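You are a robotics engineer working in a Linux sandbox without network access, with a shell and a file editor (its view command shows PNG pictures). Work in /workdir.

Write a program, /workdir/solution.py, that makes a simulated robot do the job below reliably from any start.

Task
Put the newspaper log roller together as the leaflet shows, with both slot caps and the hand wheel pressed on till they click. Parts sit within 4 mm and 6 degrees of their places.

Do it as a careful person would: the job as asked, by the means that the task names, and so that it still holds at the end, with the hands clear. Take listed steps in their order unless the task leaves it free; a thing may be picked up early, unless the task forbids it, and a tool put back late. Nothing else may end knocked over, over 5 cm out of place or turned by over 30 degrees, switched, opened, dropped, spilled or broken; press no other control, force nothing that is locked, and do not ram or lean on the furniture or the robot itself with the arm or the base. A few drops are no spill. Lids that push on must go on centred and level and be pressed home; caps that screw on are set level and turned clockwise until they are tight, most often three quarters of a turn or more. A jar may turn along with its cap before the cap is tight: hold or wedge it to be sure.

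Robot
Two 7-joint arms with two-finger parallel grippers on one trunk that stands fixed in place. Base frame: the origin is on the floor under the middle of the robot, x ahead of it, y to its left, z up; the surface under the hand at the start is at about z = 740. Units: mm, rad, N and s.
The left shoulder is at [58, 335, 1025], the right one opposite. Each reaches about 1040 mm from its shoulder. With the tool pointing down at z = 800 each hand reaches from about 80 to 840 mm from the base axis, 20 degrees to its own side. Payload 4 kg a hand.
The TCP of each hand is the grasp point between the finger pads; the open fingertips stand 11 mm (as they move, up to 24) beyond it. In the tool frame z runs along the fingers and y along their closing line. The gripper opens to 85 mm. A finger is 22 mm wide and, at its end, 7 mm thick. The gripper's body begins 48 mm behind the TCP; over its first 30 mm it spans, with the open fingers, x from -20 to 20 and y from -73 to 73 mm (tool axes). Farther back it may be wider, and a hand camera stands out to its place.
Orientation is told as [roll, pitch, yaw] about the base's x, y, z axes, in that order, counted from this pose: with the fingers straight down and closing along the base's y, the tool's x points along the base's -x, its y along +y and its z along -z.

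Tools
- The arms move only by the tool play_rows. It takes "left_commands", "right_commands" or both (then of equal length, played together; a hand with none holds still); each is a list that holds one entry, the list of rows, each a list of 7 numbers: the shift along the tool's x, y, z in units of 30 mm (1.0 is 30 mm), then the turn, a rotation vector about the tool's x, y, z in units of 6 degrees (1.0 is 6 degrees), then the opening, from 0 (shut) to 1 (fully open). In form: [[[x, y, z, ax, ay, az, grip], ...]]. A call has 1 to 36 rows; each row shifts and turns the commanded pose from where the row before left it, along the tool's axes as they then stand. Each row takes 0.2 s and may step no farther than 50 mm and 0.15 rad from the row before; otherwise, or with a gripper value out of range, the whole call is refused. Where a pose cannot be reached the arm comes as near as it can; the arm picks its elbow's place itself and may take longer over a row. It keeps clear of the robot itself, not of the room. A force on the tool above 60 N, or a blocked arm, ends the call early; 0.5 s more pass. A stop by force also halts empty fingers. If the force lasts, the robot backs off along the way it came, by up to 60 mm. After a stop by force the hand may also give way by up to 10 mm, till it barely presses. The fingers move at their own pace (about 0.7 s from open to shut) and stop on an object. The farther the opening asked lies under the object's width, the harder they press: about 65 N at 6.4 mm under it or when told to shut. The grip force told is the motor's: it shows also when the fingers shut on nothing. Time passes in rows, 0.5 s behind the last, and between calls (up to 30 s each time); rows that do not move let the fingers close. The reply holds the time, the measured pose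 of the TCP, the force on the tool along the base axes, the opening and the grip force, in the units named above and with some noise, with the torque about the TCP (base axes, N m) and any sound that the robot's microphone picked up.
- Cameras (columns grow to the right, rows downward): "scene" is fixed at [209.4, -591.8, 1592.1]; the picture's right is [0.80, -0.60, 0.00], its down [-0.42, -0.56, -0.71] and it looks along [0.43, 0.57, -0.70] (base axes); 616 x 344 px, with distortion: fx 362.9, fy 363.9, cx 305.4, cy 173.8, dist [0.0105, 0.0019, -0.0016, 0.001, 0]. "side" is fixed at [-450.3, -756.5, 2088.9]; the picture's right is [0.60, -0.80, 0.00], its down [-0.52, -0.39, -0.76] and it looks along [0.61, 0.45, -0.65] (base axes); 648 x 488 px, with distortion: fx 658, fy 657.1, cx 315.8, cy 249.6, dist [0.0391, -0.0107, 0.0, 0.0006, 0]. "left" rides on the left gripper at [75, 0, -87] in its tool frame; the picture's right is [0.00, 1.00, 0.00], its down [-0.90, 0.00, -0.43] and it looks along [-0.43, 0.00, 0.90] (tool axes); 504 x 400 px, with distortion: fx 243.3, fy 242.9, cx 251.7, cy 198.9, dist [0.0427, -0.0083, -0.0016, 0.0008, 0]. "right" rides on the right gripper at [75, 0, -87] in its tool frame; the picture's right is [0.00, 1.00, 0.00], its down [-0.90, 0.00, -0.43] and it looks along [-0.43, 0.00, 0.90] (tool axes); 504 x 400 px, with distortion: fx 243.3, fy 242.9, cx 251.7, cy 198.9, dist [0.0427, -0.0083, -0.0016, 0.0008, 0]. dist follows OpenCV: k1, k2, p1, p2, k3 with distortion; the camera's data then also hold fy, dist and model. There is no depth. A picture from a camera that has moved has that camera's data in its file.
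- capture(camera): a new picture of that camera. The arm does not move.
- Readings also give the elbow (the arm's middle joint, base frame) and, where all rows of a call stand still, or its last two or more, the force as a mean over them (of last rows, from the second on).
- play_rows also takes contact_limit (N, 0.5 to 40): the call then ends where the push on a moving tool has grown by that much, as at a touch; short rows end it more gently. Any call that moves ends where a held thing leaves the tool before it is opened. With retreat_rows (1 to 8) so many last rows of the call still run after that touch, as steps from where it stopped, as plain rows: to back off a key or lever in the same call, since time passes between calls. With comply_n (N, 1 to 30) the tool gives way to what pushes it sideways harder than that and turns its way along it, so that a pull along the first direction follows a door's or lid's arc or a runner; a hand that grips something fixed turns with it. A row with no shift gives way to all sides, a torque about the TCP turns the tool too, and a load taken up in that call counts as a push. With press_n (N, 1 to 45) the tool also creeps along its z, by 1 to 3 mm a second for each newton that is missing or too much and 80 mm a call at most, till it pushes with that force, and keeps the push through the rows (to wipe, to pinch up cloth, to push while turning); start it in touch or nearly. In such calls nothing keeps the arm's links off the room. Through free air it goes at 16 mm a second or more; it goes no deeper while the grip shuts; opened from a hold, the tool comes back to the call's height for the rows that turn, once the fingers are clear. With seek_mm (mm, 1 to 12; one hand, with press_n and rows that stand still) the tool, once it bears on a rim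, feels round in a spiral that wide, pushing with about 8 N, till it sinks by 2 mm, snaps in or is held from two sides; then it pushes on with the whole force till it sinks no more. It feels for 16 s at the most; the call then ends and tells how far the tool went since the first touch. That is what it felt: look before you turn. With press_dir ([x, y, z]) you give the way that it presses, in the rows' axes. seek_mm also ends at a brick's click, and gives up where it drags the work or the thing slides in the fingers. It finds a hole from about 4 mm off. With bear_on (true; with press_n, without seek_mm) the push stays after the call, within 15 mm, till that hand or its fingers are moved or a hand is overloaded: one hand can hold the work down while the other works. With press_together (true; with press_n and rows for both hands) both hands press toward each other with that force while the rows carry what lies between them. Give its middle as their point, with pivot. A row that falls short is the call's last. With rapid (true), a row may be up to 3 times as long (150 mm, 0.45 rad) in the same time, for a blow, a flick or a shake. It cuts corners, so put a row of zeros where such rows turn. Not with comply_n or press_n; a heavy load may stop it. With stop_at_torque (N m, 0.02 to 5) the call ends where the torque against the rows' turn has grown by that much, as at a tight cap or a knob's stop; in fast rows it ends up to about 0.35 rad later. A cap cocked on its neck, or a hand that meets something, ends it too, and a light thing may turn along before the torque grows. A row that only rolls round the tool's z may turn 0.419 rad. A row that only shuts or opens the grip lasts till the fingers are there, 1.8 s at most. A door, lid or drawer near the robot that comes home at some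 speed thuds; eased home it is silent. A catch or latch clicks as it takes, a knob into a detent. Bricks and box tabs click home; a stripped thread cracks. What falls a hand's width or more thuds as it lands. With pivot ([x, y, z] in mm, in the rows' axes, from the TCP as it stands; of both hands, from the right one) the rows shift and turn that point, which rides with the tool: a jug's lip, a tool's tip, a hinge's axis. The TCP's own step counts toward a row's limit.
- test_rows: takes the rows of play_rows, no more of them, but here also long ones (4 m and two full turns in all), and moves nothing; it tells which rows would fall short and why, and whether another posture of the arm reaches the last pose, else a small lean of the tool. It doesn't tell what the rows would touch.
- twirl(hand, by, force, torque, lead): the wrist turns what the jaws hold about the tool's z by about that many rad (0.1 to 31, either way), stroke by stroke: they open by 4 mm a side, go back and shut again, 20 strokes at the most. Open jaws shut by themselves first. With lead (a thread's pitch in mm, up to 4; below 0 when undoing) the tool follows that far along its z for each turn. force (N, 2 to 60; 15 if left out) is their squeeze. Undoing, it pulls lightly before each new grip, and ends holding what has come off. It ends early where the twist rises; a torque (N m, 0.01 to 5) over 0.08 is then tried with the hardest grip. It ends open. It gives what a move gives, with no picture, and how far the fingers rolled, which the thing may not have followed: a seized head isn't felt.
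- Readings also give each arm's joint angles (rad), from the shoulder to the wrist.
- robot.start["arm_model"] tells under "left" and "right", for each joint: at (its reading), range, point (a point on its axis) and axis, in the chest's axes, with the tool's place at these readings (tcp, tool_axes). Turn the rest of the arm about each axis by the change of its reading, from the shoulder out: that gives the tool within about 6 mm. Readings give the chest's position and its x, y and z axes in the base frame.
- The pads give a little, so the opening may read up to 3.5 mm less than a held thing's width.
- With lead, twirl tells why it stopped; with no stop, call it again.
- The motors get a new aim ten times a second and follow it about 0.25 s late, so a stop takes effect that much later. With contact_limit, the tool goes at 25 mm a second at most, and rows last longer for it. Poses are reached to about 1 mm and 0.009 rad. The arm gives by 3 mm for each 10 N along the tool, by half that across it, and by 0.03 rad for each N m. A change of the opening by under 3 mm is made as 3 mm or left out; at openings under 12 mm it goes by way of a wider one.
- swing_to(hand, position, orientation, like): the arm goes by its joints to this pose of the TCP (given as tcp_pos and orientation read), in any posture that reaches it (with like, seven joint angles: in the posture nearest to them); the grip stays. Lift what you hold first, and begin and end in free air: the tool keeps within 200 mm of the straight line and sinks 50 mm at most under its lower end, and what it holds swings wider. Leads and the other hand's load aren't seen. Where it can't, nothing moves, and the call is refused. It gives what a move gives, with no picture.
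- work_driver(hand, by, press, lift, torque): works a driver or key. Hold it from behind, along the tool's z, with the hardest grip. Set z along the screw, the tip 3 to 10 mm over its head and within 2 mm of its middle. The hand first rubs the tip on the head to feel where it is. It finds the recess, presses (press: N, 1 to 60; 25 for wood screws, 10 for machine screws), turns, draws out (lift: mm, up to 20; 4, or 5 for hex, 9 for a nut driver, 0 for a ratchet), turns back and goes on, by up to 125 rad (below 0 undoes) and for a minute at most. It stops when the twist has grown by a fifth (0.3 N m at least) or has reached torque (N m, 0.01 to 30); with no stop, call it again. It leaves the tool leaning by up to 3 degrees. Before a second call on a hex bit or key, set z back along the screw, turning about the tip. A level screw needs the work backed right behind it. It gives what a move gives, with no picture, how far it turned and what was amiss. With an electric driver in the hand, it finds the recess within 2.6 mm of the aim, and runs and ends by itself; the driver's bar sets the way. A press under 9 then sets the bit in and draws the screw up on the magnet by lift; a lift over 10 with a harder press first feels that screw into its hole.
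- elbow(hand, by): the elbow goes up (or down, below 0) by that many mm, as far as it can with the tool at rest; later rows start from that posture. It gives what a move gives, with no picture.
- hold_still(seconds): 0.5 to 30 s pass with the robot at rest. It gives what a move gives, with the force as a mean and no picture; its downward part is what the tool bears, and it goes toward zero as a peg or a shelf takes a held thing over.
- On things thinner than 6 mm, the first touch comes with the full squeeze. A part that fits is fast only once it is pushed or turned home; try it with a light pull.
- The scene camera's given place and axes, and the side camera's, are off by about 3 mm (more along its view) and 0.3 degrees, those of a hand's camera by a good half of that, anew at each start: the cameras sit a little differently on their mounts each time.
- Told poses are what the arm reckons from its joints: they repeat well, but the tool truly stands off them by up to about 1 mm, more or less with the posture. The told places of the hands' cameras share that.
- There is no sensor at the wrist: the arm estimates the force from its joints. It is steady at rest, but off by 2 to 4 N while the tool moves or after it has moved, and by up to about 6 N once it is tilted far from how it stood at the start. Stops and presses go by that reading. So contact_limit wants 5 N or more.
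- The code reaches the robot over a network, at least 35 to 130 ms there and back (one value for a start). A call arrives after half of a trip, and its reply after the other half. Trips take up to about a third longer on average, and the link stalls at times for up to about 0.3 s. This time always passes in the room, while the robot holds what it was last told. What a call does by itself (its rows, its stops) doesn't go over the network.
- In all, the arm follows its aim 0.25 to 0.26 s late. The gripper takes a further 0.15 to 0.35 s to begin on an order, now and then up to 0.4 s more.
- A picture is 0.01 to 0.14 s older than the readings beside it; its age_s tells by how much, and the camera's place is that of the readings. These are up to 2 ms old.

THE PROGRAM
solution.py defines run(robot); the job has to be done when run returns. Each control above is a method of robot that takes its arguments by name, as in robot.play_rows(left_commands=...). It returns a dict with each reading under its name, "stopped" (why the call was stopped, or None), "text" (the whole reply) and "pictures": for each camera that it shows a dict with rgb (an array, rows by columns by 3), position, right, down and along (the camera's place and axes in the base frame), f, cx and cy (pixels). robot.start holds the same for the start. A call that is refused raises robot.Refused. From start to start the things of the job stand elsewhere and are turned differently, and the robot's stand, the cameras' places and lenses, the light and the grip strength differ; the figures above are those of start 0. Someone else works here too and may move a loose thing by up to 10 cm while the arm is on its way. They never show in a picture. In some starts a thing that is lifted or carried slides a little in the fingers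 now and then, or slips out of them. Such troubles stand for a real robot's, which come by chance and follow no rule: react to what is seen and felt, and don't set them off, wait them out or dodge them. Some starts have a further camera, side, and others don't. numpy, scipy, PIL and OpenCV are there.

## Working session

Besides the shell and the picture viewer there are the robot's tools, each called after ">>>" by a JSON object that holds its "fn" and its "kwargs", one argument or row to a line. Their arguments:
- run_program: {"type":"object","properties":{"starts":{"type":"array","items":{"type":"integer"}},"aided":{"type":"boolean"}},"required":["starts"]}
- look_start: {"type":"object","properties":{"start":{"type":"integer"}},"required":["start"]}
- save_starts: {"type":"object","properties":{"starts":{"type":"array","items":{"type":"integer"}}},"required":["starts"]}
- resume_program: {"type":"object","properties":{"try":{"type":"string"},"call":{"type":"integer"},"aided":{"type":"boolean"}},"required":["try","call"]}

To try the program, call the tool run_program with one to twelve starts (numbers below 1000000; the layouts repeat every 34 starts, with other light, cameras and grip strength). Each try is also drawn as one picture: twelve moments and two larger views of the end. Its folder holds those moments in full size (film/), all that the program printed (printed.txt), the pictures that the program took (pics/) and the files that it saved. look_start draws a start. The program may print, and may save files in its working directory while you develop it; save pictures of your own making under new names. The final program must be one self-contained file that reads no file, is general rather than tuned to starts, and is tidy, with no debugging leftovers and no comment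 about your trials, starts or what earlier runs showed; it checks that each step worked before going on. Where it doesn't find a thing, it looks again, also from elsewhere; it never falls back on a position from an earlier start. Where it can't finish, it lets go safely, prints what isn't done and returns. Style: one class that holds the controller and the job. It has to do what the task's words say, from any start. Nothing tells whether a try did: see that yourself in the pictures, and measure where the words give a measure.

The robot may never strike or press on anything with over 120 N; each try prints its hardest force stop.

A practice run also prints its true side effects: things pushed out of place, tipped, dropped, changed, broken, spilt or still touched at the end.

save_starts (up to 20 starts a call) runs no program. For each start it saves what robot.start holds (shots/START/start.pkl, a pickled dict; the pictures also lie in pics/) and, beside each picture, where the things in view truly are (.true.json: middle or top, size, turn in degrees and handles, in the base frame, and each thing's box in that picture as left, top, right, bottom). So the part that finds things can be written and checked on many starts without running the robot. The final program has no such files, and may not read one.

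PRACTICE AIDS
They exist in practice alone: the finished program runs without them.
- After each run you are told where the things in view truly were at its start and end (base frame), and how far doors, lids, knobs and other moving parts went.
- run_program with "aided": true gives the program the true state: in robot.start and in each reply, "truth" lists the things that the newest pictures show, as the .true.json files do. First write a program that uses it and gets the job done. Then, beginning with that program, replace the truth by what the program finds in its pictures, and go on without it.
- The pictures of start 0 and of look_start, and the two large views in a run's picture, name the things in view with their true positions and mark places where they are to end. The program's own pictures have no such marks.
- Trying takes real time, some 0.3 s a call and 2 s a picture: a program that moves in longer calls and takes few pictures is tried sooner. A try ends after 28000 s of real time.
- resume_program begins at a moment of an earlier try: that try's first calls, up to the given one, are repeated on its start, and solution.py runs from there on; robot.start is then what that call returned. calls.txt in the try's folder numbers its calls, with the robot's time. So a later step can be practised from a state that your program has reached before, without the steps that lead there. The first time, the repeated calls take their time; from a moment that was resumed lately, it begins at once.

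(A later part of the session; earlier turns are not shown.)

```bash
cd /workdir && cat src/b_parts.py
```

```text
# The things of the job, each in the axes that it has on the finished machine:
# x away from the robot, y along the shafts to the left, z up.

def cheek_solids():
    def prong(*levels):
        return np.vstack([box((s * inner, s * outer), (-6, 6), (z,)) for inner, outer, z in levels])
    solids = [box((-6.3, 6.3), (-6, 6), (-60, -4))]
    for s in (1, -1):
        solids += [prong((6.3, 35, -60), (6.3, 35, -4), (6.3, 19.7, 25)),
                   prong((6.3, 19.7, 25), (6.3, 19.7, 57), (7.7, 19.7, 60))]
    return solids


def base_shape():
    trim = rim((32, 95), (29, 92), (18, 23))
    for s in (1, -1):
        trim += rim((39.3, 10.3), (35.5, 6.5), (18, 38), s * 112)
        trim += [rod(2, (-60, s * 70), 8, (18, 62)), rod(2, (-60, s * 70), 4, (62, 78))]
        trim += [rod(2, (x, s * 138), 7, (18, 19), 16) for x in (-72.5, 57.5)]
    return shape([box((-85, 70), (-150, 150), (0, 18))], trim, step=4)


def leaflet_shape():
    """The leaflet's stand, known by the two large pictures at the foot of its sheet."""
    sheet = pose((-96.5, 0, 0)) @ turned(1, -63)
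    pictures = ([(16, -32), (16, -163), (86, -163), (86, -32)],
                [(48, 151), (16, 79), (39, 51), (71, 69), (95, 125)])
    body = [carry(sheet, [(*corner, z) for corner in outline for z in (0, -1.5)]) for outline in pictures]
    stand = np.vstack([box((-95.5, 96.5), (-210, 210), (0,)), box((39,), (-210, 210), (264,))])
    return shape(body, [stand], step=8)


def lie(height, turn=np.eye(4), rest=None):
    """A way to lie: the height of the thing's middle, its attitude, and the rest under it."""
    rest = rest and Data(name='rest', colour='wood', shape=shape(rest, step=20))
    return Data(T=pose((0, 0, height)) @ turn, rest=rest)


def grip(axis, width, points, bites, squeeze=85):
    """A way to hold: the closing axis, where the pads meet it, and how far the tips go past, the best first."""
    return Data(axis=axis, width=width, points=points, bites=bites, shut=max(width - squeeze, 0))


def along_y(offsets, z=0):
    return [(0, y, z) for y in sorted({*offsets, *np.negative(offsets)})]


def trough_shape():
    def outline(x, y, z):
        return np.vstack([box((-x, x), (2.5 - y, y - 2.5), (z,)), box((2.5 - x, x - 2.5), (-y, y), (z,))])
    body = np.vstack([outline(26.8, 89.8, -14), outline(27.35, 90.3, 14)])
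    return shape([body], holes=[box((-25, 25), (-88, 88), (-14, 14.1))])


def barrel(radius):
    return np.vstack([rod(1, (0, 0), radius, (-103.5, 103.5)), rod(1, (0, 0), radius - 1.5, (-105, 105))])


def shaft_rest(top):
    return [box((-26, 26), (-80, 80), (0, 8))] + [box((-21, 21), (s * 66, s * 80), (8, top)) for s in (1, -1)]


SAME = np.eye(4)
HALF_TURN = [SAME, turned(2, 180)]
ROUND = [turned(1, 15 * k) for k in range(24)]
ON_SIDE, ON_FACE, ON_BACK, UPSIDE_DOWN = turned(1, 90), turned(0, -90), turned(0, 90), turned(1, 180)

BASE = Data(name='base', colour='wood', shape=base_shape(), lies=[lie(0)], twins=[SAME])
LEAFLET = Data(name='leaflet', colour='print', shape=leaflet_shape(), lies=[lie(0)], twins=[SAME])
TROUGH = Data(
    name='water trough', colour='blue', twins=HALF_TURN, shape=trough_shape(), lies=[lie(14)],
    grips=[grip(0, 55, along_y((0, 12, 35, 70), 5), (10, 5, 0, -2.5), squeeze=5)])
CHEEK = Data(
    name='side cheek', colour='green', twins=HALF_TURN, shape=shape(cheek_solids(), step=2),
    lies=[lie(68, rest=[box((-45, 45), (-22, 22), (0, 8)), box((-42, 42), (-13, 13), (8, 26))]),
          lie(60), lie(6, ON_BACK), lie(35, ON_SIDE)],
    grips=[grip(1, 12, [(0, 0, 45)], (14, 7)), grip(0, 70, [(0, 0, -16), (0, 0, -45)], (8, 3, 0, -3)),
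           grip(0, 40, [(0, 0, 40)], (8, 3, 0, -3))])
SPINDLE = Data(
    name='winding spindle', colour='steel', twins=ROUND,
    shape=shape([barrel(11), rod(1, (0, 0), 6, (105, 121)), rod(1, (0, 0), 6, (-148.5, -105))],
                [rod(1, (0, 0), 9, (-134.7, -131.4))]),
    lies=[lie(19, rest=shaft_rest(19)), lie(11)],
    grips=[grip(0, 22, along_y((0, 10, 20, 50, 90)), (8.5, 6, 3))])
ROLLER = Data(
    name='pressure roller', colour='dark', twins=[a @ b for a in HALF_TURN for b in ROUND],
    shape=shape([barrel(16)], [rod(1, (0, 0), 6, (s * 105, s * 121.8)) for s in (1, -1)]),
    lies=[lie(24, rest=shaft_rest(24)), lie(16)],
    grips=[grip(0, 32, along_y((0, 10, 20, 50, 90)), (12, 8, 4))])
CAP = Data(
    name='slot cap', colour='dark', twins=HALF_TURN,
    shape=shape([box((-23.2, 23.2), (-9.3, 9.3), (-7.9, 7.9))], step=2),
    lies=[lie(8), lie(9.5, ON_BACK), lie(8, UPSIDE_DOWN), lie(23.5, ON_SIDE)],
    grips=[grip(1, 19, [(0, 0, 0)], (5.5, 2, -1, -4)), grip(0, 47, [(0, 0, 0)], (5.5, 2, -1, -4))])
BOARD = Data(
    name='feed board', colour='wood', twins=[a @ b for a in HALF_TURN for b in (SAME, UPSIDE_DOWN)],
    shape=shape([box((-18, 18), (-95, 95), (-6, 6))], holes=[rod(2, (0, s * 70), 4.3, (-6.1, 6.1)) for s in (1, -1)]),
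    lies=[lie(6), lie(18, ON_SIDE)],
    grips=[grip(0, 36, along_y((0, 12, 30, 50, 68, 80)), (4.3, 1)), grip(2, 12, along_y((0, 30)), (0, -8, -11))])
WHEEL = Data(
    name='hand wheel', colour='yellow', twins=ROUND,
    shape=shape([rod(1, (0, 0), 26, (-16, 1), 32), rod(1, (0, 0), 12, (1, 16))],
                holes=[rod(1, (0, 0), 7.5, (8, 16.1))]),
    lies=[lie(32, rest=[box((-35, 35), (-42, 28), (0, 8)), box((-25, 25), (-24, 8), (8, 18))]),
          lie(16, ON_BACK), lie(16, ON_FACE), lie(26)],
    grips=[grip(0, 52, [(0, -7.5, 0)], (11, 6, 2, -1))])

SHAFTS = (SPINDLE, ROLLER)
# A board that is held by its faces is set down aslant, and then falls flat.
ASLANT = lie(16.2, turned(1, 40))
COLLAR = box((-7, 0, 7), range(-137, -128), (0,))
JOURNAL = box((0,), (-145, -142, -139, -127, -124), (0,))
PINS = box((-60,), (-70, 70), range(62, 79, 2))


def goal_for(kind, T, depth=0, way=-UP, click=0, let_go=0, stand_off=0, nooks=(), lie=None):
    """Where a part is to go, the depth and way it goes in, and how far short of it the fingers open.

    For a part that is pressed on, click is how far the fingers may go past its place.
    Nooks are poses beside the place into which the part could fall; it waits stand_off before them.
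    A goal with a lie is a stopover on the table.
    """
    return Data(kind=kind, T=T, depth=depth, way=np.array(way, float), click=click, let_go=let_go,
                stand_off=stand_off, nooks=nooks, lie=lie)


STEPS = [goal_for(TROUGH, pose((0, 0, 32)), 5),
         goal_for(CHEEK, pose((0, -112, 78)), 20),
         goal_for(CHEEK, pose((0, 112, 78)), 20),
         goal_for(SPINDLE, pose((0, 0, 80)), 69),
         goal_for(ROLLER, pose((0, 0, 107)), 47),
         goal_for(CAP, pose((0, -112, 136)), 10, click=5),
         goal_for(CAP, pose((0, 112, 136)), 10, click=5),
         goal_for(BOARD, pose((-60, 0, 69)), 15, let_go=9, stand_off=12,
                  nooks=[pose((x, 0, -33)) @ ON_SIDE for x in (15, 20)]),
         goal_for(WHEEL, pose((0, -151, 80)), 14, way=(0, 1, 0), click=10)]


def landings(goal):
    """Where and how a part may lie that has left the fingers at this goal."""
    return [(goal.T @ nook, None) for nook in (SAME, *goal.nooks)]


def thing_at(kind, T, way=None, score=1):
    """A thing of this kind in this pose, and the way it lies on the table if it does."""
    return Data(kind=kind, shape=kind.shape, T=T, way=way, score=score, views=[], snag=None)


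def rests_of(things):
    """The holders and rests that these things lie on."""
    return [thing_at(thing.way.rest, thing.T @ inv(thing.way.T)) for thing in things if thing.way and thing.way.rest]


# The gripper, in the tool's axes

CAMERA = np.array([75.0, 0.0, -87.0])


def tip_reach(opening):
    """How far the fingertips stand beyond the TCP."""
    return 11 + 53.9 * (np.sqrt(1 - ((opening / 2 - 5.1) / 57) ** 2) - 0.755)


@lru_cache(None)
def gripper_shape(opening):
    """What the gripper hides from its own camera."""
    tip, half = tip_reach(opening), opening / 2
    solids = [np.vstack([box((-20, 20), (-20, 20), (-53,)), box((-38, 38), (-34, 34), (-70, -160))])]
    for s in (1, -1):
        def slab(x, ys, zs):
            return box((-x, x), s * np.array(ys), zs)
        solids += [slab(11, (half, half + 6.5), (tip - 37.5, tip)),
                   np.vstack([slab(7, (half + 6, half + 11), (tip - 7,)),
                              slab(13, (half + 2, half + 13), (tip - 40, tip - 50))]),
                   np.vstack([slab(13, (half + 2, half + 13), (tip - 50,)), slab(20, (5, 22), (-80,))]),
                   np.vstack([slab(13, (half + 10, half + 27), (tip - 45,)), slab(13, (half + 31.5,), (tip - 50,)),
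                              slab(13, (25, 60 + opening / 7), (-62 - opening / 5, -90))])]
    return Data(solids=solids, planes=[faces(solid) for solid in solids])


@lru_cache(None)
def hand_points(opening):
    """Points all over the gripper, its camera and the wrist, to keep them clear of things."""
    housing = [box((-59, 105), (-20, 20), (-78, -118)), box((0, 75), (-47, 47), (-135, -160)),
               rod(2, (0, 0), 52, (-160, -360), 8)]
    return np.vstack([*(solids := gripper_shape(opening).solids + housing),
                      *(edge_samples(solid, 7 + 13 * (np.ptp(solid) > 200))[:, :3] for solid in solids)])


def pad_shape(opening):
    """The outline of the two finger pads, by which a hand camera is calibrated."""
    tip, sides = tip_reach(opening), np.array([0.1, 7.2]) + opening / 2
    pads = shape([np.vstack([box((-11, 11), s * sides, (tip - 37.5, tip - 3.5)), box((-7.5, 7.5), s * sides, (tip,))])
                  for s in (1, -1)], step=1.5)
    pads.smooth[:] = True
    pads.weight *= pads.points[:, 2] > tip - 36
    return pads
```

```bash
cd /workdir && cat src/e_job.py | sed -n 1,330p
```

```text
# The controller and the job

# Where each hand's camera looks over the table: its place, its yaw and its outward tilt in degrees.
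SURVEY = dict(right=[(600, -280, 1150, 180, 12), (770, -300, 1150, 180, 15), (690, -60, 1180, 180, 40),
                     (650, 0, 1150, 180, 12), (650, -20, 1040, 250, 12)],
              left=[(560, 430, 1150, 180, 12), (770, 430, 1150, 180, 18), (740, 170, 1150, 180, 28),
                    (570, 110, 1150, 180, 12), (650, 100, 1040, 110, 12)])
SURVEY_SHIFTS = [(0, 0, 0), (-40, 40, -40), (30, -50, 30)]
# Where the camera looks at the trough from, in the machine's axes, and its outward tilt in degrees.
TROUGH_VIEWS = [(-60, 0, 310, 20), (75, 0, 270, 0)]
# Where a part is aimed across its way in, one attempt after the other.
ATTEMPTS = [(0, 0), (0, 0), (2.5, 0), (-2.5, 0), (0, 2.5), (0, -2.5)]


class Assembler:
    """Drives the two arms, keeps a model of the table, and works through the leaflet."""

    def __init__(self, robot):
        self.robot, self.state = robot, robot.start
        self.shoulders = {hand: np.array([58, side * 335, 1025.0]) for hand, side in zip(HANDS, (1, -1))}
        self.aims = {hand: self.tool(hand) for hand in HANDS}
        self.openings = dict.fromkeys(HANDS, OPEN)
        self.mounts = dict.fromkeys(HANDS, SAME)
        self.survey_shifts = cycle(SURVEY_SHIFTS)
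        self.grasps = {step.kind.name: [grasps(step.kind, hold) for hold in step.kind.grips] for step in STEPS}
        self.machine, self.scenery, self.loose = [], [], []
        self.fallen = {}
        self.hand = self.held = None
        self.clicked, self.trough_seated = False, True

    # Moving

    def tool(self, hand=None):
        hand = hand or self.hand
        T = pose(self.state[f'{hand}_tcp_pos'])
        T[:3, :3] = Rotation.from_euler('xyz', self.state[f'{hand}_orientation']).as_matrix()
        return T @ DOWN

    def reading(self, name):
        return self.state[f'{self.hand}_{name}']

    def play(self, changes, **options):
        """Plays these changes of the tool's pose as rows; returns why they were stopped, if they were."""
        rows = [[*(T[:3, 3] / 30).tolist(), *(turn_of(T) / np.radians(6)).tolist(), self.openings[self.hand] / OPEN]
                for T in changes]
        for batch in batches(rows, 36):
            self.state = self.robot.play_rows(**{f'{self.hand}_commands': [batch]}, **options)
            self.clicked |= any(word in str(self.state.get('heard')) for word in ('snap', 'click'))
            if self.state['stopped']:
                break
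        return self.state['stopped']

    def move(self, *targets, step=40, **options):
        """Moves the tool through these poses; returns why it was stopped, if it was."""
        start = self.aims[self.hand]
        poses = [start, *path(self.shoulders[self.hand], [start, *targets], step)]
        stopped = self.play([inv(a) @ b for a, b in zip(poses, poses[1:])], **options)
        self.aims[self.hand] = self.tool() if stopped else targets[-1]
        return stopped

    def go(self, *targets, **options):
        """Moves through free air, and makes sure that the hand has arrived with its load."""
        distance = apart(self.aims[self.hand], targets[-1])[0]
        stopped = self.move(*targets, **options)
        miss = apart(self.tool(), targets[-1])[0]
        if distance > 40 or miss > 1.5:
            self.aims[self.hand] = self.tool()
        self.check_load()
        if stopped or miss > 20:
            raise RuntimeError(f'the {self.hand} hand did not arrive ({stopped})')

    def jaws(self, opening):
        self.openings[self.hand] = min(opening, OPEN)
        self.play([SAME, SAME])

    def holding(self):
        return abs(self.reading('grip_width') - self.held.hold.width) < 4 and self.reading('grip_force') > 8

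    def check_load(self):
        if self.held and not self.holding():
            raise RuntimeError(f'the {self.held.kind.name} has left the fingers')

    def things(self, but=None):
        loose = [part for part in self.loose if part is not but]
        return self.machine + self.scenery + loose + rests_of(loose)

    def travel(self, target):
        """Goes to this pose, or as far above it as clears everything. A load is carried low."""
        shoulder, start, things = self.shoulders[self.hand], self.aims[self.hand], self.things()
        points = hand_points(round(self.reading('grip_width')))
        route, level = [start, *path(shoulder, [start, target], 25)], max(start[2, 3], target[2, 3])
        if self.held:
            load = carry(self.held.in_hand, self.held.shape.points[::3])
            route = route_for(shoulder, start, target, load[::4], things)
            points, level = np.vstack([points, load]), min(start[2, 3], target[2, 3])

        def at(T, height):
            return within_reach(shoulder, shifted(T, UP * (height - T[2, 3])))

        def clear_height(T, lowest):
            for height in np.arange(lowest, TABLE + 600, 10):
                if reaches(shoulder, tool := at(T, height)) and clearance(points, [tool], things) > 24:
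                    return height
            return lowest

        levels = [start[2, 3], *[level] * (len(route) - 2), target[2, 3]]
        heights = np.array([clear_height(T, lowest) for T, lowest in zip(route, levels)])
        if self.held:
            heights[-1] = levels[-1]
        rows_apart = np.abs(np.subtract.outer(*[np.arange(len(route))] * 2))
        smooth = (heights - (25 if self.held else 0) * np.maximum(rows_apart - 1, 0)).max(1)
        self.go(*(at(T, height) for T, height in zip(route, smooth)), at(target, heights[-1]))
        if not self.held and abs(self.reading('joint angles')[2]) > 0.6:
            self.state = self.robot.elbow(hand=self.hand, by=100)
            self.aims[self.hand] = self.tool()

    def unwind(self):
        """Turns both wrists away from the ends of their travel."""
        for self.hand, side in (('right', 1), ('left', -1)):
            self.play([pose(turn=UP * side * self.reading('joint angles')[6] / 16)] * 8)
            self.aims[self.hand] = self.tool()

    def park(self):
        """Moves the hand out of the way, and brings an arm that has turned a joint round into its usual posture."""
        side = 1 if self.hand == 'left' else -1
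        place, yaw, usual = [400, side * 580, 1060], -side * 2.6, [-side * 0.6, 0.3, 0, 1.5, 0, 1.4, 0]
        with suppress(RuntimeError):
            self.travel(hand_pose(*place, yaw))
        if np.abs(np.subtract(self.reading('joint angles'), usual)).max() > 1.2 and self.tool()[2, 3] > TABLE + 200:
            with suppress(self.robot.Refused):
                self.state = self.robot.swing_to(hand=self.hand, position=place, orientation=[0, 0, yaw], like=usual)
            self.aims[self.hand] = self.tool()
        if norm(self.tool()[:3, 3] - place) > 100:
            raise RuntimeError(f'the {self.hand} hand is stuck')

    def use(self, hand):
        """Makes this hand the working one, after the other has gone out of the way."""
        if self.hand not in (None, hand):
            self.park()
        self.hand = hand

    # Looking

    def look(self):
        picture = self.robot.capture(camera=self.hand)['pictures'][self.hand]
        return view_of(picture, self.hand, self.tool(), self.reading('grip_width'), self.mounts[self.hand])

    def close_up(self, spot, yaw, distance, aside):
        self.travel(within_reach(self.shoulders[self.hand], hand_pose(*spot, yaw)) @ pose((aside, 0, -distance)))
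        return self.look()

    def look_round(self, part, twists):
        """Close views of a part, with the wrist twisted by each of these angles."""
        middle, radius = carry(part.T, part.shape.centre), part.shape.radius
        yaw = arm_state(self.shoulders[self.hand], pose(middle) @ DOWN)[1]
        return [self.close_up(middle, yaw + twist, 60 + radius, max(100 - radius, 30)) for twist in twists]

    def look_from(self, place, yaw, tilt):
        """A view with the camera at this place, turned by yaw and tilted outward by so many degrees."""
        T = turned(2, yaw) @ turned(1, tilt) @ DOWN
        T = within_reach(self.shoulders[self.hand], shifted(T, place - carry(T, CAMERA)))
        (self.travel if self.machine else self.go)(T)
        return self.look()

    def survey(self):
        """Pictures of the whole table from both hands, each time from other places."""
        views, shift = [], next(self.survey_shifts)
        for hand in ('right', 'left'):
            self.use(hand)
            views += [self.look_from(np.add(place, shift), yaw, tilt) for *place, yaw, tilt in SURVEY[hand]]
        return views

    def take_stock(self):
        """Finds the base, the leaflet's stand and the parts, and calibrates the cameras."""
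        self.unwind()
        for _ in SURVEY_SHIFTS:
            views = self.survey()
            if not self.machine and (base := find(BASE, views, [])):
                self.mounts = calibrate(views, base)
                self.machine = [base]
            if self.machine and (leaflet := find(LEAFLET, views, self.machine, least=FAINT)):
                self.scenery = [leaflet]
                break
        if not self.machine:
            raise RuntimeError('the base is not to be seen')
        self.account_for_parts(views)

    def account_for_parts(self, views):
        """Finds the parts in these views, and looks again as long as one is missing: it might be in the way."""
        self.find_parts(views)
        for _ in SURVEY_SHIFTS[1:]:
            if len(self.machine) + len(self.loose) <= len(STEPS):
                self.find_parts(self.survey())

    def find_parts(self, views):
        """Makes sure of the parts that are not yet on the machine, and looks for those that are missing."""
        self.loose = list(filter(None, [seen_again(part, views, self.things(but=part)) for part in self.loose]))
        wanted = [step.kind for step in STEPS[len(self.machine) - 1:]]
        for kind in (TROUGH, CHEEK, WHEEL, ROLLER, SPINDLE, BOARD, CAP):
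            for _ in range(sum(k is kind for k in wanted) - sum(part.kind is kind for part in self.loose)):
                hints = [thing_at(kind, roller.T @ pose((x, 0, -5)) @ twin, kind.lies[0]) for roller in self.loose
                         if kind is SPINDLE and roller.kind is ROLLER for x in (-56, 56) for twin in HALF_TURN]
                found = None if kind.name in self.fallen else find(kind, views, self.things(), hints)
                self.loose += filter(None, [found or self.find_fallen(kind, views)])
        print('found', [(t.kind.name[-5:], t.T[:3, 3].round().tolist(), t.way and [w is t.way for w in t.kind.lies].index(True), round(float(t.score), 2)) for t in self.loose]) #dbg

    def find_fallen(self, kind, views):
        """Finds a part that may lie anyhow, and looks at it closely from four sides."""
        things = self.things()
        part = search(kind, views, things, [thing_at(kind, T, way) for T, way in self.fallen.get(kind.name, [])])
        if part is None:
            return None
        self.use(min(HANDS, key=lambda hand: norm(carry(part.T, kind.shape.centre) - self.shoulders[hand])))
        self.loose.append(part)
        close = self.look_round(part, (-2.3, -0.8, 0.8, 2.3))
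        self.loose.pop()
        for found in (search(kind, close, things, [thing_at(kind, part.T, part.way)]), part):
            if found and found.score > LIKELY:
                return right_way_up(at_rest(found, close, things), close, things)
        return None

    def remeasure(self, part, views):
        """Measures a loose part afresh; tells whether a plan made for it still holds.

        The height of a part that leans on something shows only together with the earlier views of it.
        """
        seen = seen_again(part, part.views + views, self.things(but=part))
        if seen is None or evidence(seen, views[-1:], self.things(but=part) + rests_of([seen])).score < FAINT:
            raise RuntimeError(f'the {part.kind.name} is no longer where it was')
        print('   seen', round(seen.score, 2), round(evidence(seen, views[-1:], self.things(but=part) + rests_of([seen])).score, 2), np.round(mismatch(part.kind, seen.T, part.T), 1), end='') #dbg
        off, part.T = apart(seen.T, part.T), seen.T
        return np.less(off, 8).all()

    def measure_load(self):
        """Measures the held part in the fingers; returns the shift of the machine that this picture shows."""
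        view, held, others = self.look(), self.held, self.scenery + self.loose
        seen = in_fingers(view, held, others, 16 * held.doubtful)
        if seen.score < SURE and held.kind is not WHEEL and (swung := in_fingers(view, held, others, 48)).score > PLAIN:
            seen, held.gripped, held.doubtful = swung, [inv(self.tool()) @ swung.T], True
        held.in_hand = inv(self.tool()) @ seen.T
        base = as_seen(view, self.machine, others + [seen])[0].T
        slide = held.in_hand @ inv(held.gripped[0]) #dbg
        print('\n   load', slide[:3, 3].round(1), np.degrees(turn_of(slide)).round(1), round(evidence(seen, [view], others).score, 2), 'drift', (base - self.machine[0].T)[:3, 3].round(1), end='') #dbg
        return base @ inv(self.machine[0].T)

    def sits_right(self, goal, others, yaw):
        """Looks whether the part lies where it belongs."""
        view = self.close_up(goal.T[:3, 3], yaw, 90, 18)
        *_, seen = machine = as_seen(view, self.machine + [thing_at(goal.kind, goal.T)], others)
        wanted = seen.T
        locate([(view, seen)], freedom([seen], None, 1.5, 1.5), machine + others)
        print('   sits', np.round(mismatch(seen.kind, seen.T, wanted), 1), (seen.T - wanted)[:3, 3].round(1), round(evidence(seen, [view], machine + others).score, 2), round(evidence(seen, [view], machine + others).seen, 2)) #dbg
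        return in_place(seen, wanted) and evidence(seen, [view], machine + others).score > PLAIN

    def accept(self, part, goal, yaw):
        """Counts a loose part as fitted if it has clicked or is seen to sit right; tells whether it is."""
        loose = [thing for thing in self.loose if thing is not part]
        if good := self.clicked if goal.click else self.sits_right(goal, self.scenery + loose, yaw):
            self.machine, self.loose = self.machine + [thing_at(goal.kind, goal.T)], loose
        return good

    # Picking and placing

    def plan_for(self, parts, goal, openings):
        options = [plan for part in parts for plan in plans(self.shoulders, self.grasps[part.kind.name], part, goal)]
        return easiest(options, self.things(), openings)

    def stopovers(self, part):
        """The ways to set a part down on a free spot of the table that both it and the machine are near to."""
        spots = box(range(380, 640, 20), range(-500, 520, 20), (TABLE + 4,))
        room = np.minimum(gap(walls_of(self.things(but=part)), spots) - part.shape.radius, 90)
        spot = spots[np.argmax(room - norm(spots - part.T[:3, 3], axis=1) / 8)] - UP * 4
        ways = [way for way in part.kind.lies if not way.rest] + [ASLANT] * (part.kind is BOARD)
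        for way, yaw in product(ways, range(0, 360, 30)):
            yield goal_for(part.kind, pose(spot) @ turned(2, yaw) @ way.T, depth=10, lie=way)

    def choose(self, goal, anew):
        """The easiest plan that brings a part to this goal, or to a stopover if it has to be gripped anew.

        A board that lies on the trough makes a stopover too: once it is fitted, the trough cannot be reseated.
        """
        parts = [part for part in self.loose if part.kind is goal.kind]
        if not parts:
            raise RuntimeError(f'the {goal.kind.name} is not to be seen')
        if goal.kind.name in self.fallen:
            parts = [part for part in parts if part.way is not goal.kind.lies[0]][:1] or parts
        if goal.kind is BOARD:
            board, (base, trough, *_) = parts[0], self.machine
            board.snag = snag_of(board, base)
            print('   snag', board.snag) #dbg
            anew |= board.snag is not None or gap(walls_of([trough]), carry(board.T, board.shape.points)).min() < 10
        options, openings = [], {}
        if not anew and (plan := self.plan_for(parts, goal, openings)):
            return plan
        for stopover in self.stopovers(parts[0]):
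            if first := self.plan_for(parts[:1], stopover, openings):
                second = self.plan_for([settled(goal.kind, stopover.T)], goal, openings)
                options.append((first.cost + (second.cost if second else 50 + apart(stopover.lie.T, SAME)[1]), first))
        if not options:
            self.nudge(parts[0])
            raise RuntimeError(f'there was no way to take the {goal.kind.name} up')
        return min(options, key=lambda option: option[0])[1]

    def stroke(self, ways):
        """Pushes with the shut fingertips in the best of these ways for each hand; returns the shift, if any."""
        options = [(*way, hand) for hand in HANDS for way in ways(self.shoulders[hand])]
        if not options:
            return None
        _, tool, shift, hand = max(options, key=lambda option: option[0])
        print('   stroke', hand, tool[:3, 3].round(), tool[:3, 2].round(2), shift.round(1)) #dbg
        self.use(hand)
        self.travel(shifted(tool, UP * 50))
        self.jaws(0)
        self.move(shifted(tool, UP * 20), tool, step=5, contact_limit=8)
        print('   down', (self.tool() - tool)[:3, 3].round(1), self.reading('wrist_force'), bool(self.state['stopped'])) #dbg
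        self.move(shifted(self.aims[hand], shift), step=5, contact_limit=15)
        print('   across', (self.tool() - tool)[:3, 3].round(1), self.reading('wrist_force'), bool(self.state['stopped'])) #dbg
        self.move(shifted(self.aims[hand], -3 * shift / norm(shift)))
        self.draw_off()
        return shift

    def nudge(self, part):
        """Pushes a part that the fingers cannot get round into the open, unless it lies in its holder."""
        if not rests_of([part]):
            shift = self.stroke(lambda shoulder: strokes(shoulder, part, self.things(but=part)))
            if shift is not None:
                self.fallen[part.kind.name] = [(shifted(part.T, shift), part.way)]
```

```bash
cd /workdir && cat src/e_job.py | sed -n 330,601p
```

```text
    def reseat_trough(self):
        """Makes sure that the trough is still in its rim, and pushes it back if a fallen part has knocked it out."""
        base, trough, *_ = self.machine
        things = [thing for thing in self.things() if thing is not trough]
        for pushes_left in reversed(range(5)):
            views = [self.look_from(carry(base.T, place), 180, tilt) for *place, tilt in TROUGH_VIEWS]
            seen = trough_as_seen(views, self.machine, self.scenery + self.loose)
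            print('   trough', (seen.T - trough.T)[:3, 3].round(1), np.degrees(turn_of(inv(trough.T) @ seen.T)).round(1), round(seen.score, 2)) #dbg
            self.trough_seated = np.less(apart(seen.T, trough.T), (2.6, 3)).all()
            if self.trough_seated or not pushes_left:
                return
            self.stroke(lambda shoulder: strokes_home(shoulder, seen, trough.T, things))

    def pick(self, plan, wary):
        """Takes the part up, if wary after a look from two more sides; False if it lies otherwise than planned for."""
        part = plan.part
        print('\n ', round(self.state['t']), part.kind.name, plan.hand, round(plan.cost, 1), plan.hold.width, plan.opening, plan.skewed[0][:3, 3].round(0), plan.skewed[0][:3, 2].round(2), 'skew', round(apart(plan.gripped[0], plan.gripped[-1])[1]), 'STOPOVER' * bool(plan.goal.lie)) #dbg
        self.use(plan.hand)
        views = self.look_round(part, (-1, 1)) if wary else []
        self.travel(shifted(part.T @ plan.take, UP * 70))
        self.jaws(plan.opening)
        views.append(self.look())
        if not self.remeasure(part, views):
            return False
        self.go(shifted(part.T @ plan.take, UP * 25), part.T @ plan.take, step=10, contact_limit=12)
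        if not self.remeasure(part, views + [self.look()]):
            self.draw_off()
            return False
        self.go(part.T @ plan.take, step=5)
        self.jaws(plan.hold.shut)
        self.loose = [thing for thing in self.loose if thing is not part]
        self.held = Data(kind=part.kind, shape=part.shape, hold=plan.hold, origin=self.aims[self.hand],
                         gripped=plan.gripped, in_hand=plan.gripped[0], doubtful=not part.way,
                         spots=[(part.T, part.way), *landings(plan.goal)])
        rests = rests_of([part])
        self.scenery += rests
        self.check_load()
        self.lift(straight=bool(rests))
        return True

    def lift(self, straight):
        """Raises the held part; a fallen one may first have to be drawn out from under the machine."""
        held, rises = self.held, [UP * 25]
        points = np.vstack([hand_points(held.hold.width), carry(held.in_hand, held.shape.points)])
        if not straight and (aside := way_out(held.origin, points, self.machine)).any():
            rises = [UP * 8, aside + UP * 8, aside + UP * 25]
            print('   aside', aside.round()) #dbg
        self.go(*(shifted(held.origin, rise) for rise in rises), step=9)

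    def line_up(self, plan, offset):
        """Brings the held part before its goal, so far to the side; returns the tool's pose with the part at home."""
        goal, drift, fingers = plan.goal, SAME, hand_points(plan.hold.width)
        before = -goal.way * (goal.depth + 7)
        waiting = before - goal.stand_off * goal.T[:3, 0]
        aside = offset[0] * goal.T[:3, 0] + offset[1] * np.cross(goal.T[:3, 0], goal.way)

        def home():
            tool = drift @ shifted(goal.T, aside) @ plan.twin @ inv(self.held.in_hand)
            halfway = shifted(tool, before / 2)
            if not reaches(plan.shoulder, halfway) or clearance(fingers, [halfway], self.things()) < -3:
                raise RuntimeError(f'the {goal.kind.name} has turned too far in the fingers')
            return tool

        self.travel(shifted(home(), waiting + UP * 25))
        drift = self.measure_load()
        for _ in range(3):
            self.go(shifted(home(), waiting), step=10, contact_limit=14)
            drift = self.measure_load()
            if np.less(apart(self.tool(), shifted(home(), waiting)), (1.5, 1)).all():
                break
        self.go(shifted(home(), before), step=10)
        return home()

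    def beyond(self, home, way):
        return (self.tool() - home)[:3, 3] @ way

    def insert(self, goal, home):
        """Puts the held part in by feel: till it touches, under a light push, then searching. Tells whether it is in.

        A cheek would turn between the pads in a search.
        """
        way = goal.way

        def inside():
            self.check_load()
            return goal.lie or -8 < -self.beyond(home, way) < goal.let_go + min((goal.depth - goal.let_go) / 2, 7)

        self.move(shifted(home, way * (-goal.let_go or 10)), step=3, contact_limit=8)
        print('\n   inserted', bool(self.state['stopped']), (self.tool() - home)[:3, 3].round(1), self.reading('wrist_force'), self.state.get('heard')) #dbg
        for rows, search in [(10, {})] + [(2, dict(seek_mm=4))] * (goal.kind is not CHEEK):
            if not inside():
                stopped = self.play([SAME] * rows, press_n=10, press_dir=(home[:3, :3].T @ way).tolist(), **search)
                self.aims[self.hand] = shifted(self.tool(), way * (0 if stopped else 5))
                print('   sought' if search else '   pushed', (self.tool() - home)[:3, 3].round(1), self.reading('wrist_force'), self.state.get('heard'), (self.state['stopped'] or '')[30:70]) #dbg
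        return inside()

    def press(self, home, way, slack):
        """Pushes on step by step till it clicks, or till the force or the way beyond home has grown too great."""
        for _ in range(14):
            spent = self.beyond(home, way) > slack or way @ self.reading('wrist_force') < -48
            if self.clicked or spent or self.move(shifted(self.aims[self.hand], way * 4), step=2):
                break
            print('   pressed', round(self.beyond(home, way), 1), self.reading('wrist_force'), self.state.get('heard'), (self.state['stopped'] or '')[:50]) #dbg

    def draw_back(self, home, way):
        """Draws the gripped part back to its home: the cheeks have play in their sockets, and lean when pushed."""
        middle = max(self.beyond(home, way) - 4.5, 0)
        for _ in range(5):
            print('   beyond', round(self.beyond(home, way), 1), self.reading('wrist_force')) #dbg
            if (rest := self.beyond(home, way) - middle) < 0.7:
                break
            self.move(shifted(self.aims[self.hand], -way * np.clip(rest, 1.5, 3)), step=1.5)

    def true_up(self, goal, way, off):
        """Grips the part at this goal anew, which has been pushed about so far along the way, and draws it back."""
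        self.use(goal.plan.hand)
        self.travel(shifted(goal.home, UP * 70))
        self.jaws(goal.plan.hold.width + 16)
        self.go(shifted(goal.home, way * off + UP * 25), shifted(goal.home, way * off), step=10, contact_limit=12)
        self.jaws(goal.plan.hold.shut)
        self.draw_back(goal.home, way)
        self.release()

    def push_home(self, goal):
        """Presses a part that slides in the grip home with the shut fingertips, on the middle of its back."""
        shoulder, middle, way = self.shoulders[self.hand], goal.T[:3, 3], goal.way
        back = middle + way * ((carry(goal.T, np.vstack(goal.kind.shape.body)) - middle) @ way).min()
        tool = hand_pose(*back + UP * 25, stance(shoulder, goal.home)[3], *0.3 * np.cross(way, UP)[:2])
        tool = within_reach(shoulder, tool)
        tips = carry(tool, box((-9, 9), (-7, 7), (tip_reach(0),)))
        tool = shifted(tool, back - tips[tips @ way > (tips @ way).max() - 1.5].mean(0))
        self.jaws(0)
        self.travel(shifted(tool, UP * 60 - way * 15))
        self.go(shifted(tool, -way * 15), step=10, contact_limit=12)
        self.move(shifted(tool, way * 10), step=3, contact_limit=8)
        self.press(tool, way, 12)
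        self.move(shifted(tool, -way * 15), step=5)
        self.draw_off()
        if goal.kind is WHEEL and self.clicked:
            self.true_up(goal, way, 3.5)

    def place(self, plan):
        """Puts the held part in its place, lets go of it, and makes sure that it has clicked or sits right."""
        goal, way, self.clicked = plan.goal, plan.goal.way, False
        for offset in ATTEMPTS:
            home = self.line_up(plan, offset)
            goal.plan, goal.home = plan, home
            if self.insert(goal, home):
                break
            self.go(shifted(self.tool(), -way * (goal.depth + 12)), step=5)
            self.held.doubtful = True
        else:
            raise RuntimeError(f'the {goal.kind.name} does not go in')
        if goal.click:
            self.press(home, way, goal.click)
        if goal.click or goal.let_go:
            self.move(shifted(home, way * min(self.beyond(home, way), -goal.let_go or np.inf)), step=3)
        if goal.kind is WHEEL and self.clicked:
            self.draw_back(home, way)
        print('   eased', (self.tool() - home)[:3, 3].round(1), self.reading('wrist_force')) #dbg
        self.loose.append(part := settled(goal.kind, goal.T) if goal.lie else thing_at(goal.kind, goal.T))
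        self.release(plan.hold.width)
        if goal.click and not self.clicked:
            self.push_home(goal)
        if not (goal.lie or self.accept(part, goal, stance(plan.shoulder, home)[3])):
            self.loose.pop()
            self.fallen[goal.kind.name] = landings(goal)
            raise RuntimeError(f'the {goal.kind.name} does not sit right')

    def draw_off(self):
        """Lifts the hand clear of what lies between its fingers, and opens them wide."""
        for rise, step in ((25, 9), (45, 40)):
            if self.aims[self.hand][2, 3] < TABLE + 250:
                self.go(within_reach(self.shoulders[self.hand], shifted(self.aims[self.hand], UP * rise)), step=step)
        self.jaws(OPEN)

    def release(self, width=0):
        self.jaws(max(self.reading('grip_width'), width) + 5)
        self.held = None
        self.draw_off()

    def set_down(self):
        """Puts the held part back where it lay, or on a free spot of the table if it would not go back there easily."""
        held, shoulder, spots = self.held, self.shoulders[self.hand], [self.held.spots[0][0]]
        if held.kind is CHEEK or not held.spots[0][1]:
            spots = [goal.T for goal in self.stopovers(thing_at(held.kind, self.tool() @ held.in_hand))]
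        tools = np.array([T @ np.array(held.kind.twins) @ inv(held.in_hand) for T in spots])
        efforts = effort(shoulder, held.hold.width, tools, UP * 25)
        best = np.unravel_index(efforts.argmin(), efforts.shape)
        tool = tools[best] if np.isfinite(efforts[best]) else held.origin
        held.spots.append((spots[best[0]], None))
        self.travel(shifted(tool, UP * 35))
        self.move(shifted(tool, UP * 15), shifted(tool, UP * -5), step=4, contact_limit=8)

    def let_go(self):
        """Frees the hand, and notes where its part may be found."""
        if self.held:
            self.fallen[self.held.kind.name] = self.held.spots
            if self.holding():
                self.set_down()
        self.release()

    def recover(self, goal):
        """Lets go and looks where everything is now. A part may have dropped right into its place."""
        self.let_go()
        self.park()
        self.account_for_parts(self.survey())
        for part in self.loose:
            if part.kind is goal.kind and in_place(part, goal.T, 20):
                self.accept(part, goal, np.pi / 2 if self.hand == 'left' else -np.pi / 2)

    def bring(self, plan, wary):
        """Carries a plan out; False if the part lies otherwise than planned for."""
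        if plan.goal.kind is BOARD and not plan.goal.lie:
            self.reseat_trough()
        if taken := self.pick(plan, wary):
            self.place(plan)
        return taken

    def fit_part(self, goal):
        """Brings a part to its place, and starts afresh from a new look whenever something goes wrong."""
        done, lost, setbacks, self.clicked = len(self.machine), False, 0, False
        for attempt in range(24):
            try:
                if lost:
                    self.recover(goal)
                    lost, setbacks = False, setbacks + 1
                elif self.bring(self.choose(goal, anew=setbacks % 5 == 4), wary=setbacks > 1):
                    setbacks = 0
                else:
                    lost = attempt % 4 == 3
            except (RuntimeError, self.robot.Refused) as trouble:
                print(f'{trouble}; looking again')
                print(' TROUBLE', self.state['t'], self.state['stopped'], self.state.get('heard'), self.reading('grip_width'), len(self.robot.log)) #dbg
                lost = True
            if len(self.machine) > done:
                return
        raise RuntimeError(f'the {goal.kind.name} could not be fitted')

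    def stand_down(self):
        """Leaves both hands empty and clear of everything."""
        try:
            self.let_go()
            self.park()
        except (RuntimeError, self.robot.Refused):
            self.jaws(OPEN)
            self.move(shifted(self.tool(), UP * 100), contact_limit=20)

    def run(self):
        try:
            self.take_stock()
            base = self.machine[0].T
            goals = [Data(**{**vars(step), 'T': base @ step.T, 'way': base[:3, :3] @ step.way}) for step in STEPS]
            for goal in goals:
                self.fit_part(goal)
            *_, right_cap, left_cap, _, wheel = goals
            for cap in (right_cap, left_cap):
                self.true_up(cap, wheel.way, 0)
            print('The log roller is put together.' if self.trough_seated else 'Not done: reseating the water trough.')
        except Exception as trouble:
            import traceback; print(' ' + traceback.format_exc()) #dbg
            left = [f'fitting the {step.kind.name}' for step in STEPS[max(len(self.machine) - 1, 0):]]
            print(f'Stopped: {trouble}. Not done: {", ".join(left or ["setting the cheeks upright"])}.')
        self.let_go() #dbg
        for x, y, yaw, tilt in ((-60, 0, 180, 20), (-20, -100, 180, 15), (-20, 100, 180, 15), (0, -150, 270, 5)): #dbg
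            self.look_from(self.machine[0].T[:3, 3] + (x, y, 310), yaw, tilt) #dbg
        self.stand_down()


def run(robot):
    Assembler(robot).run()
```

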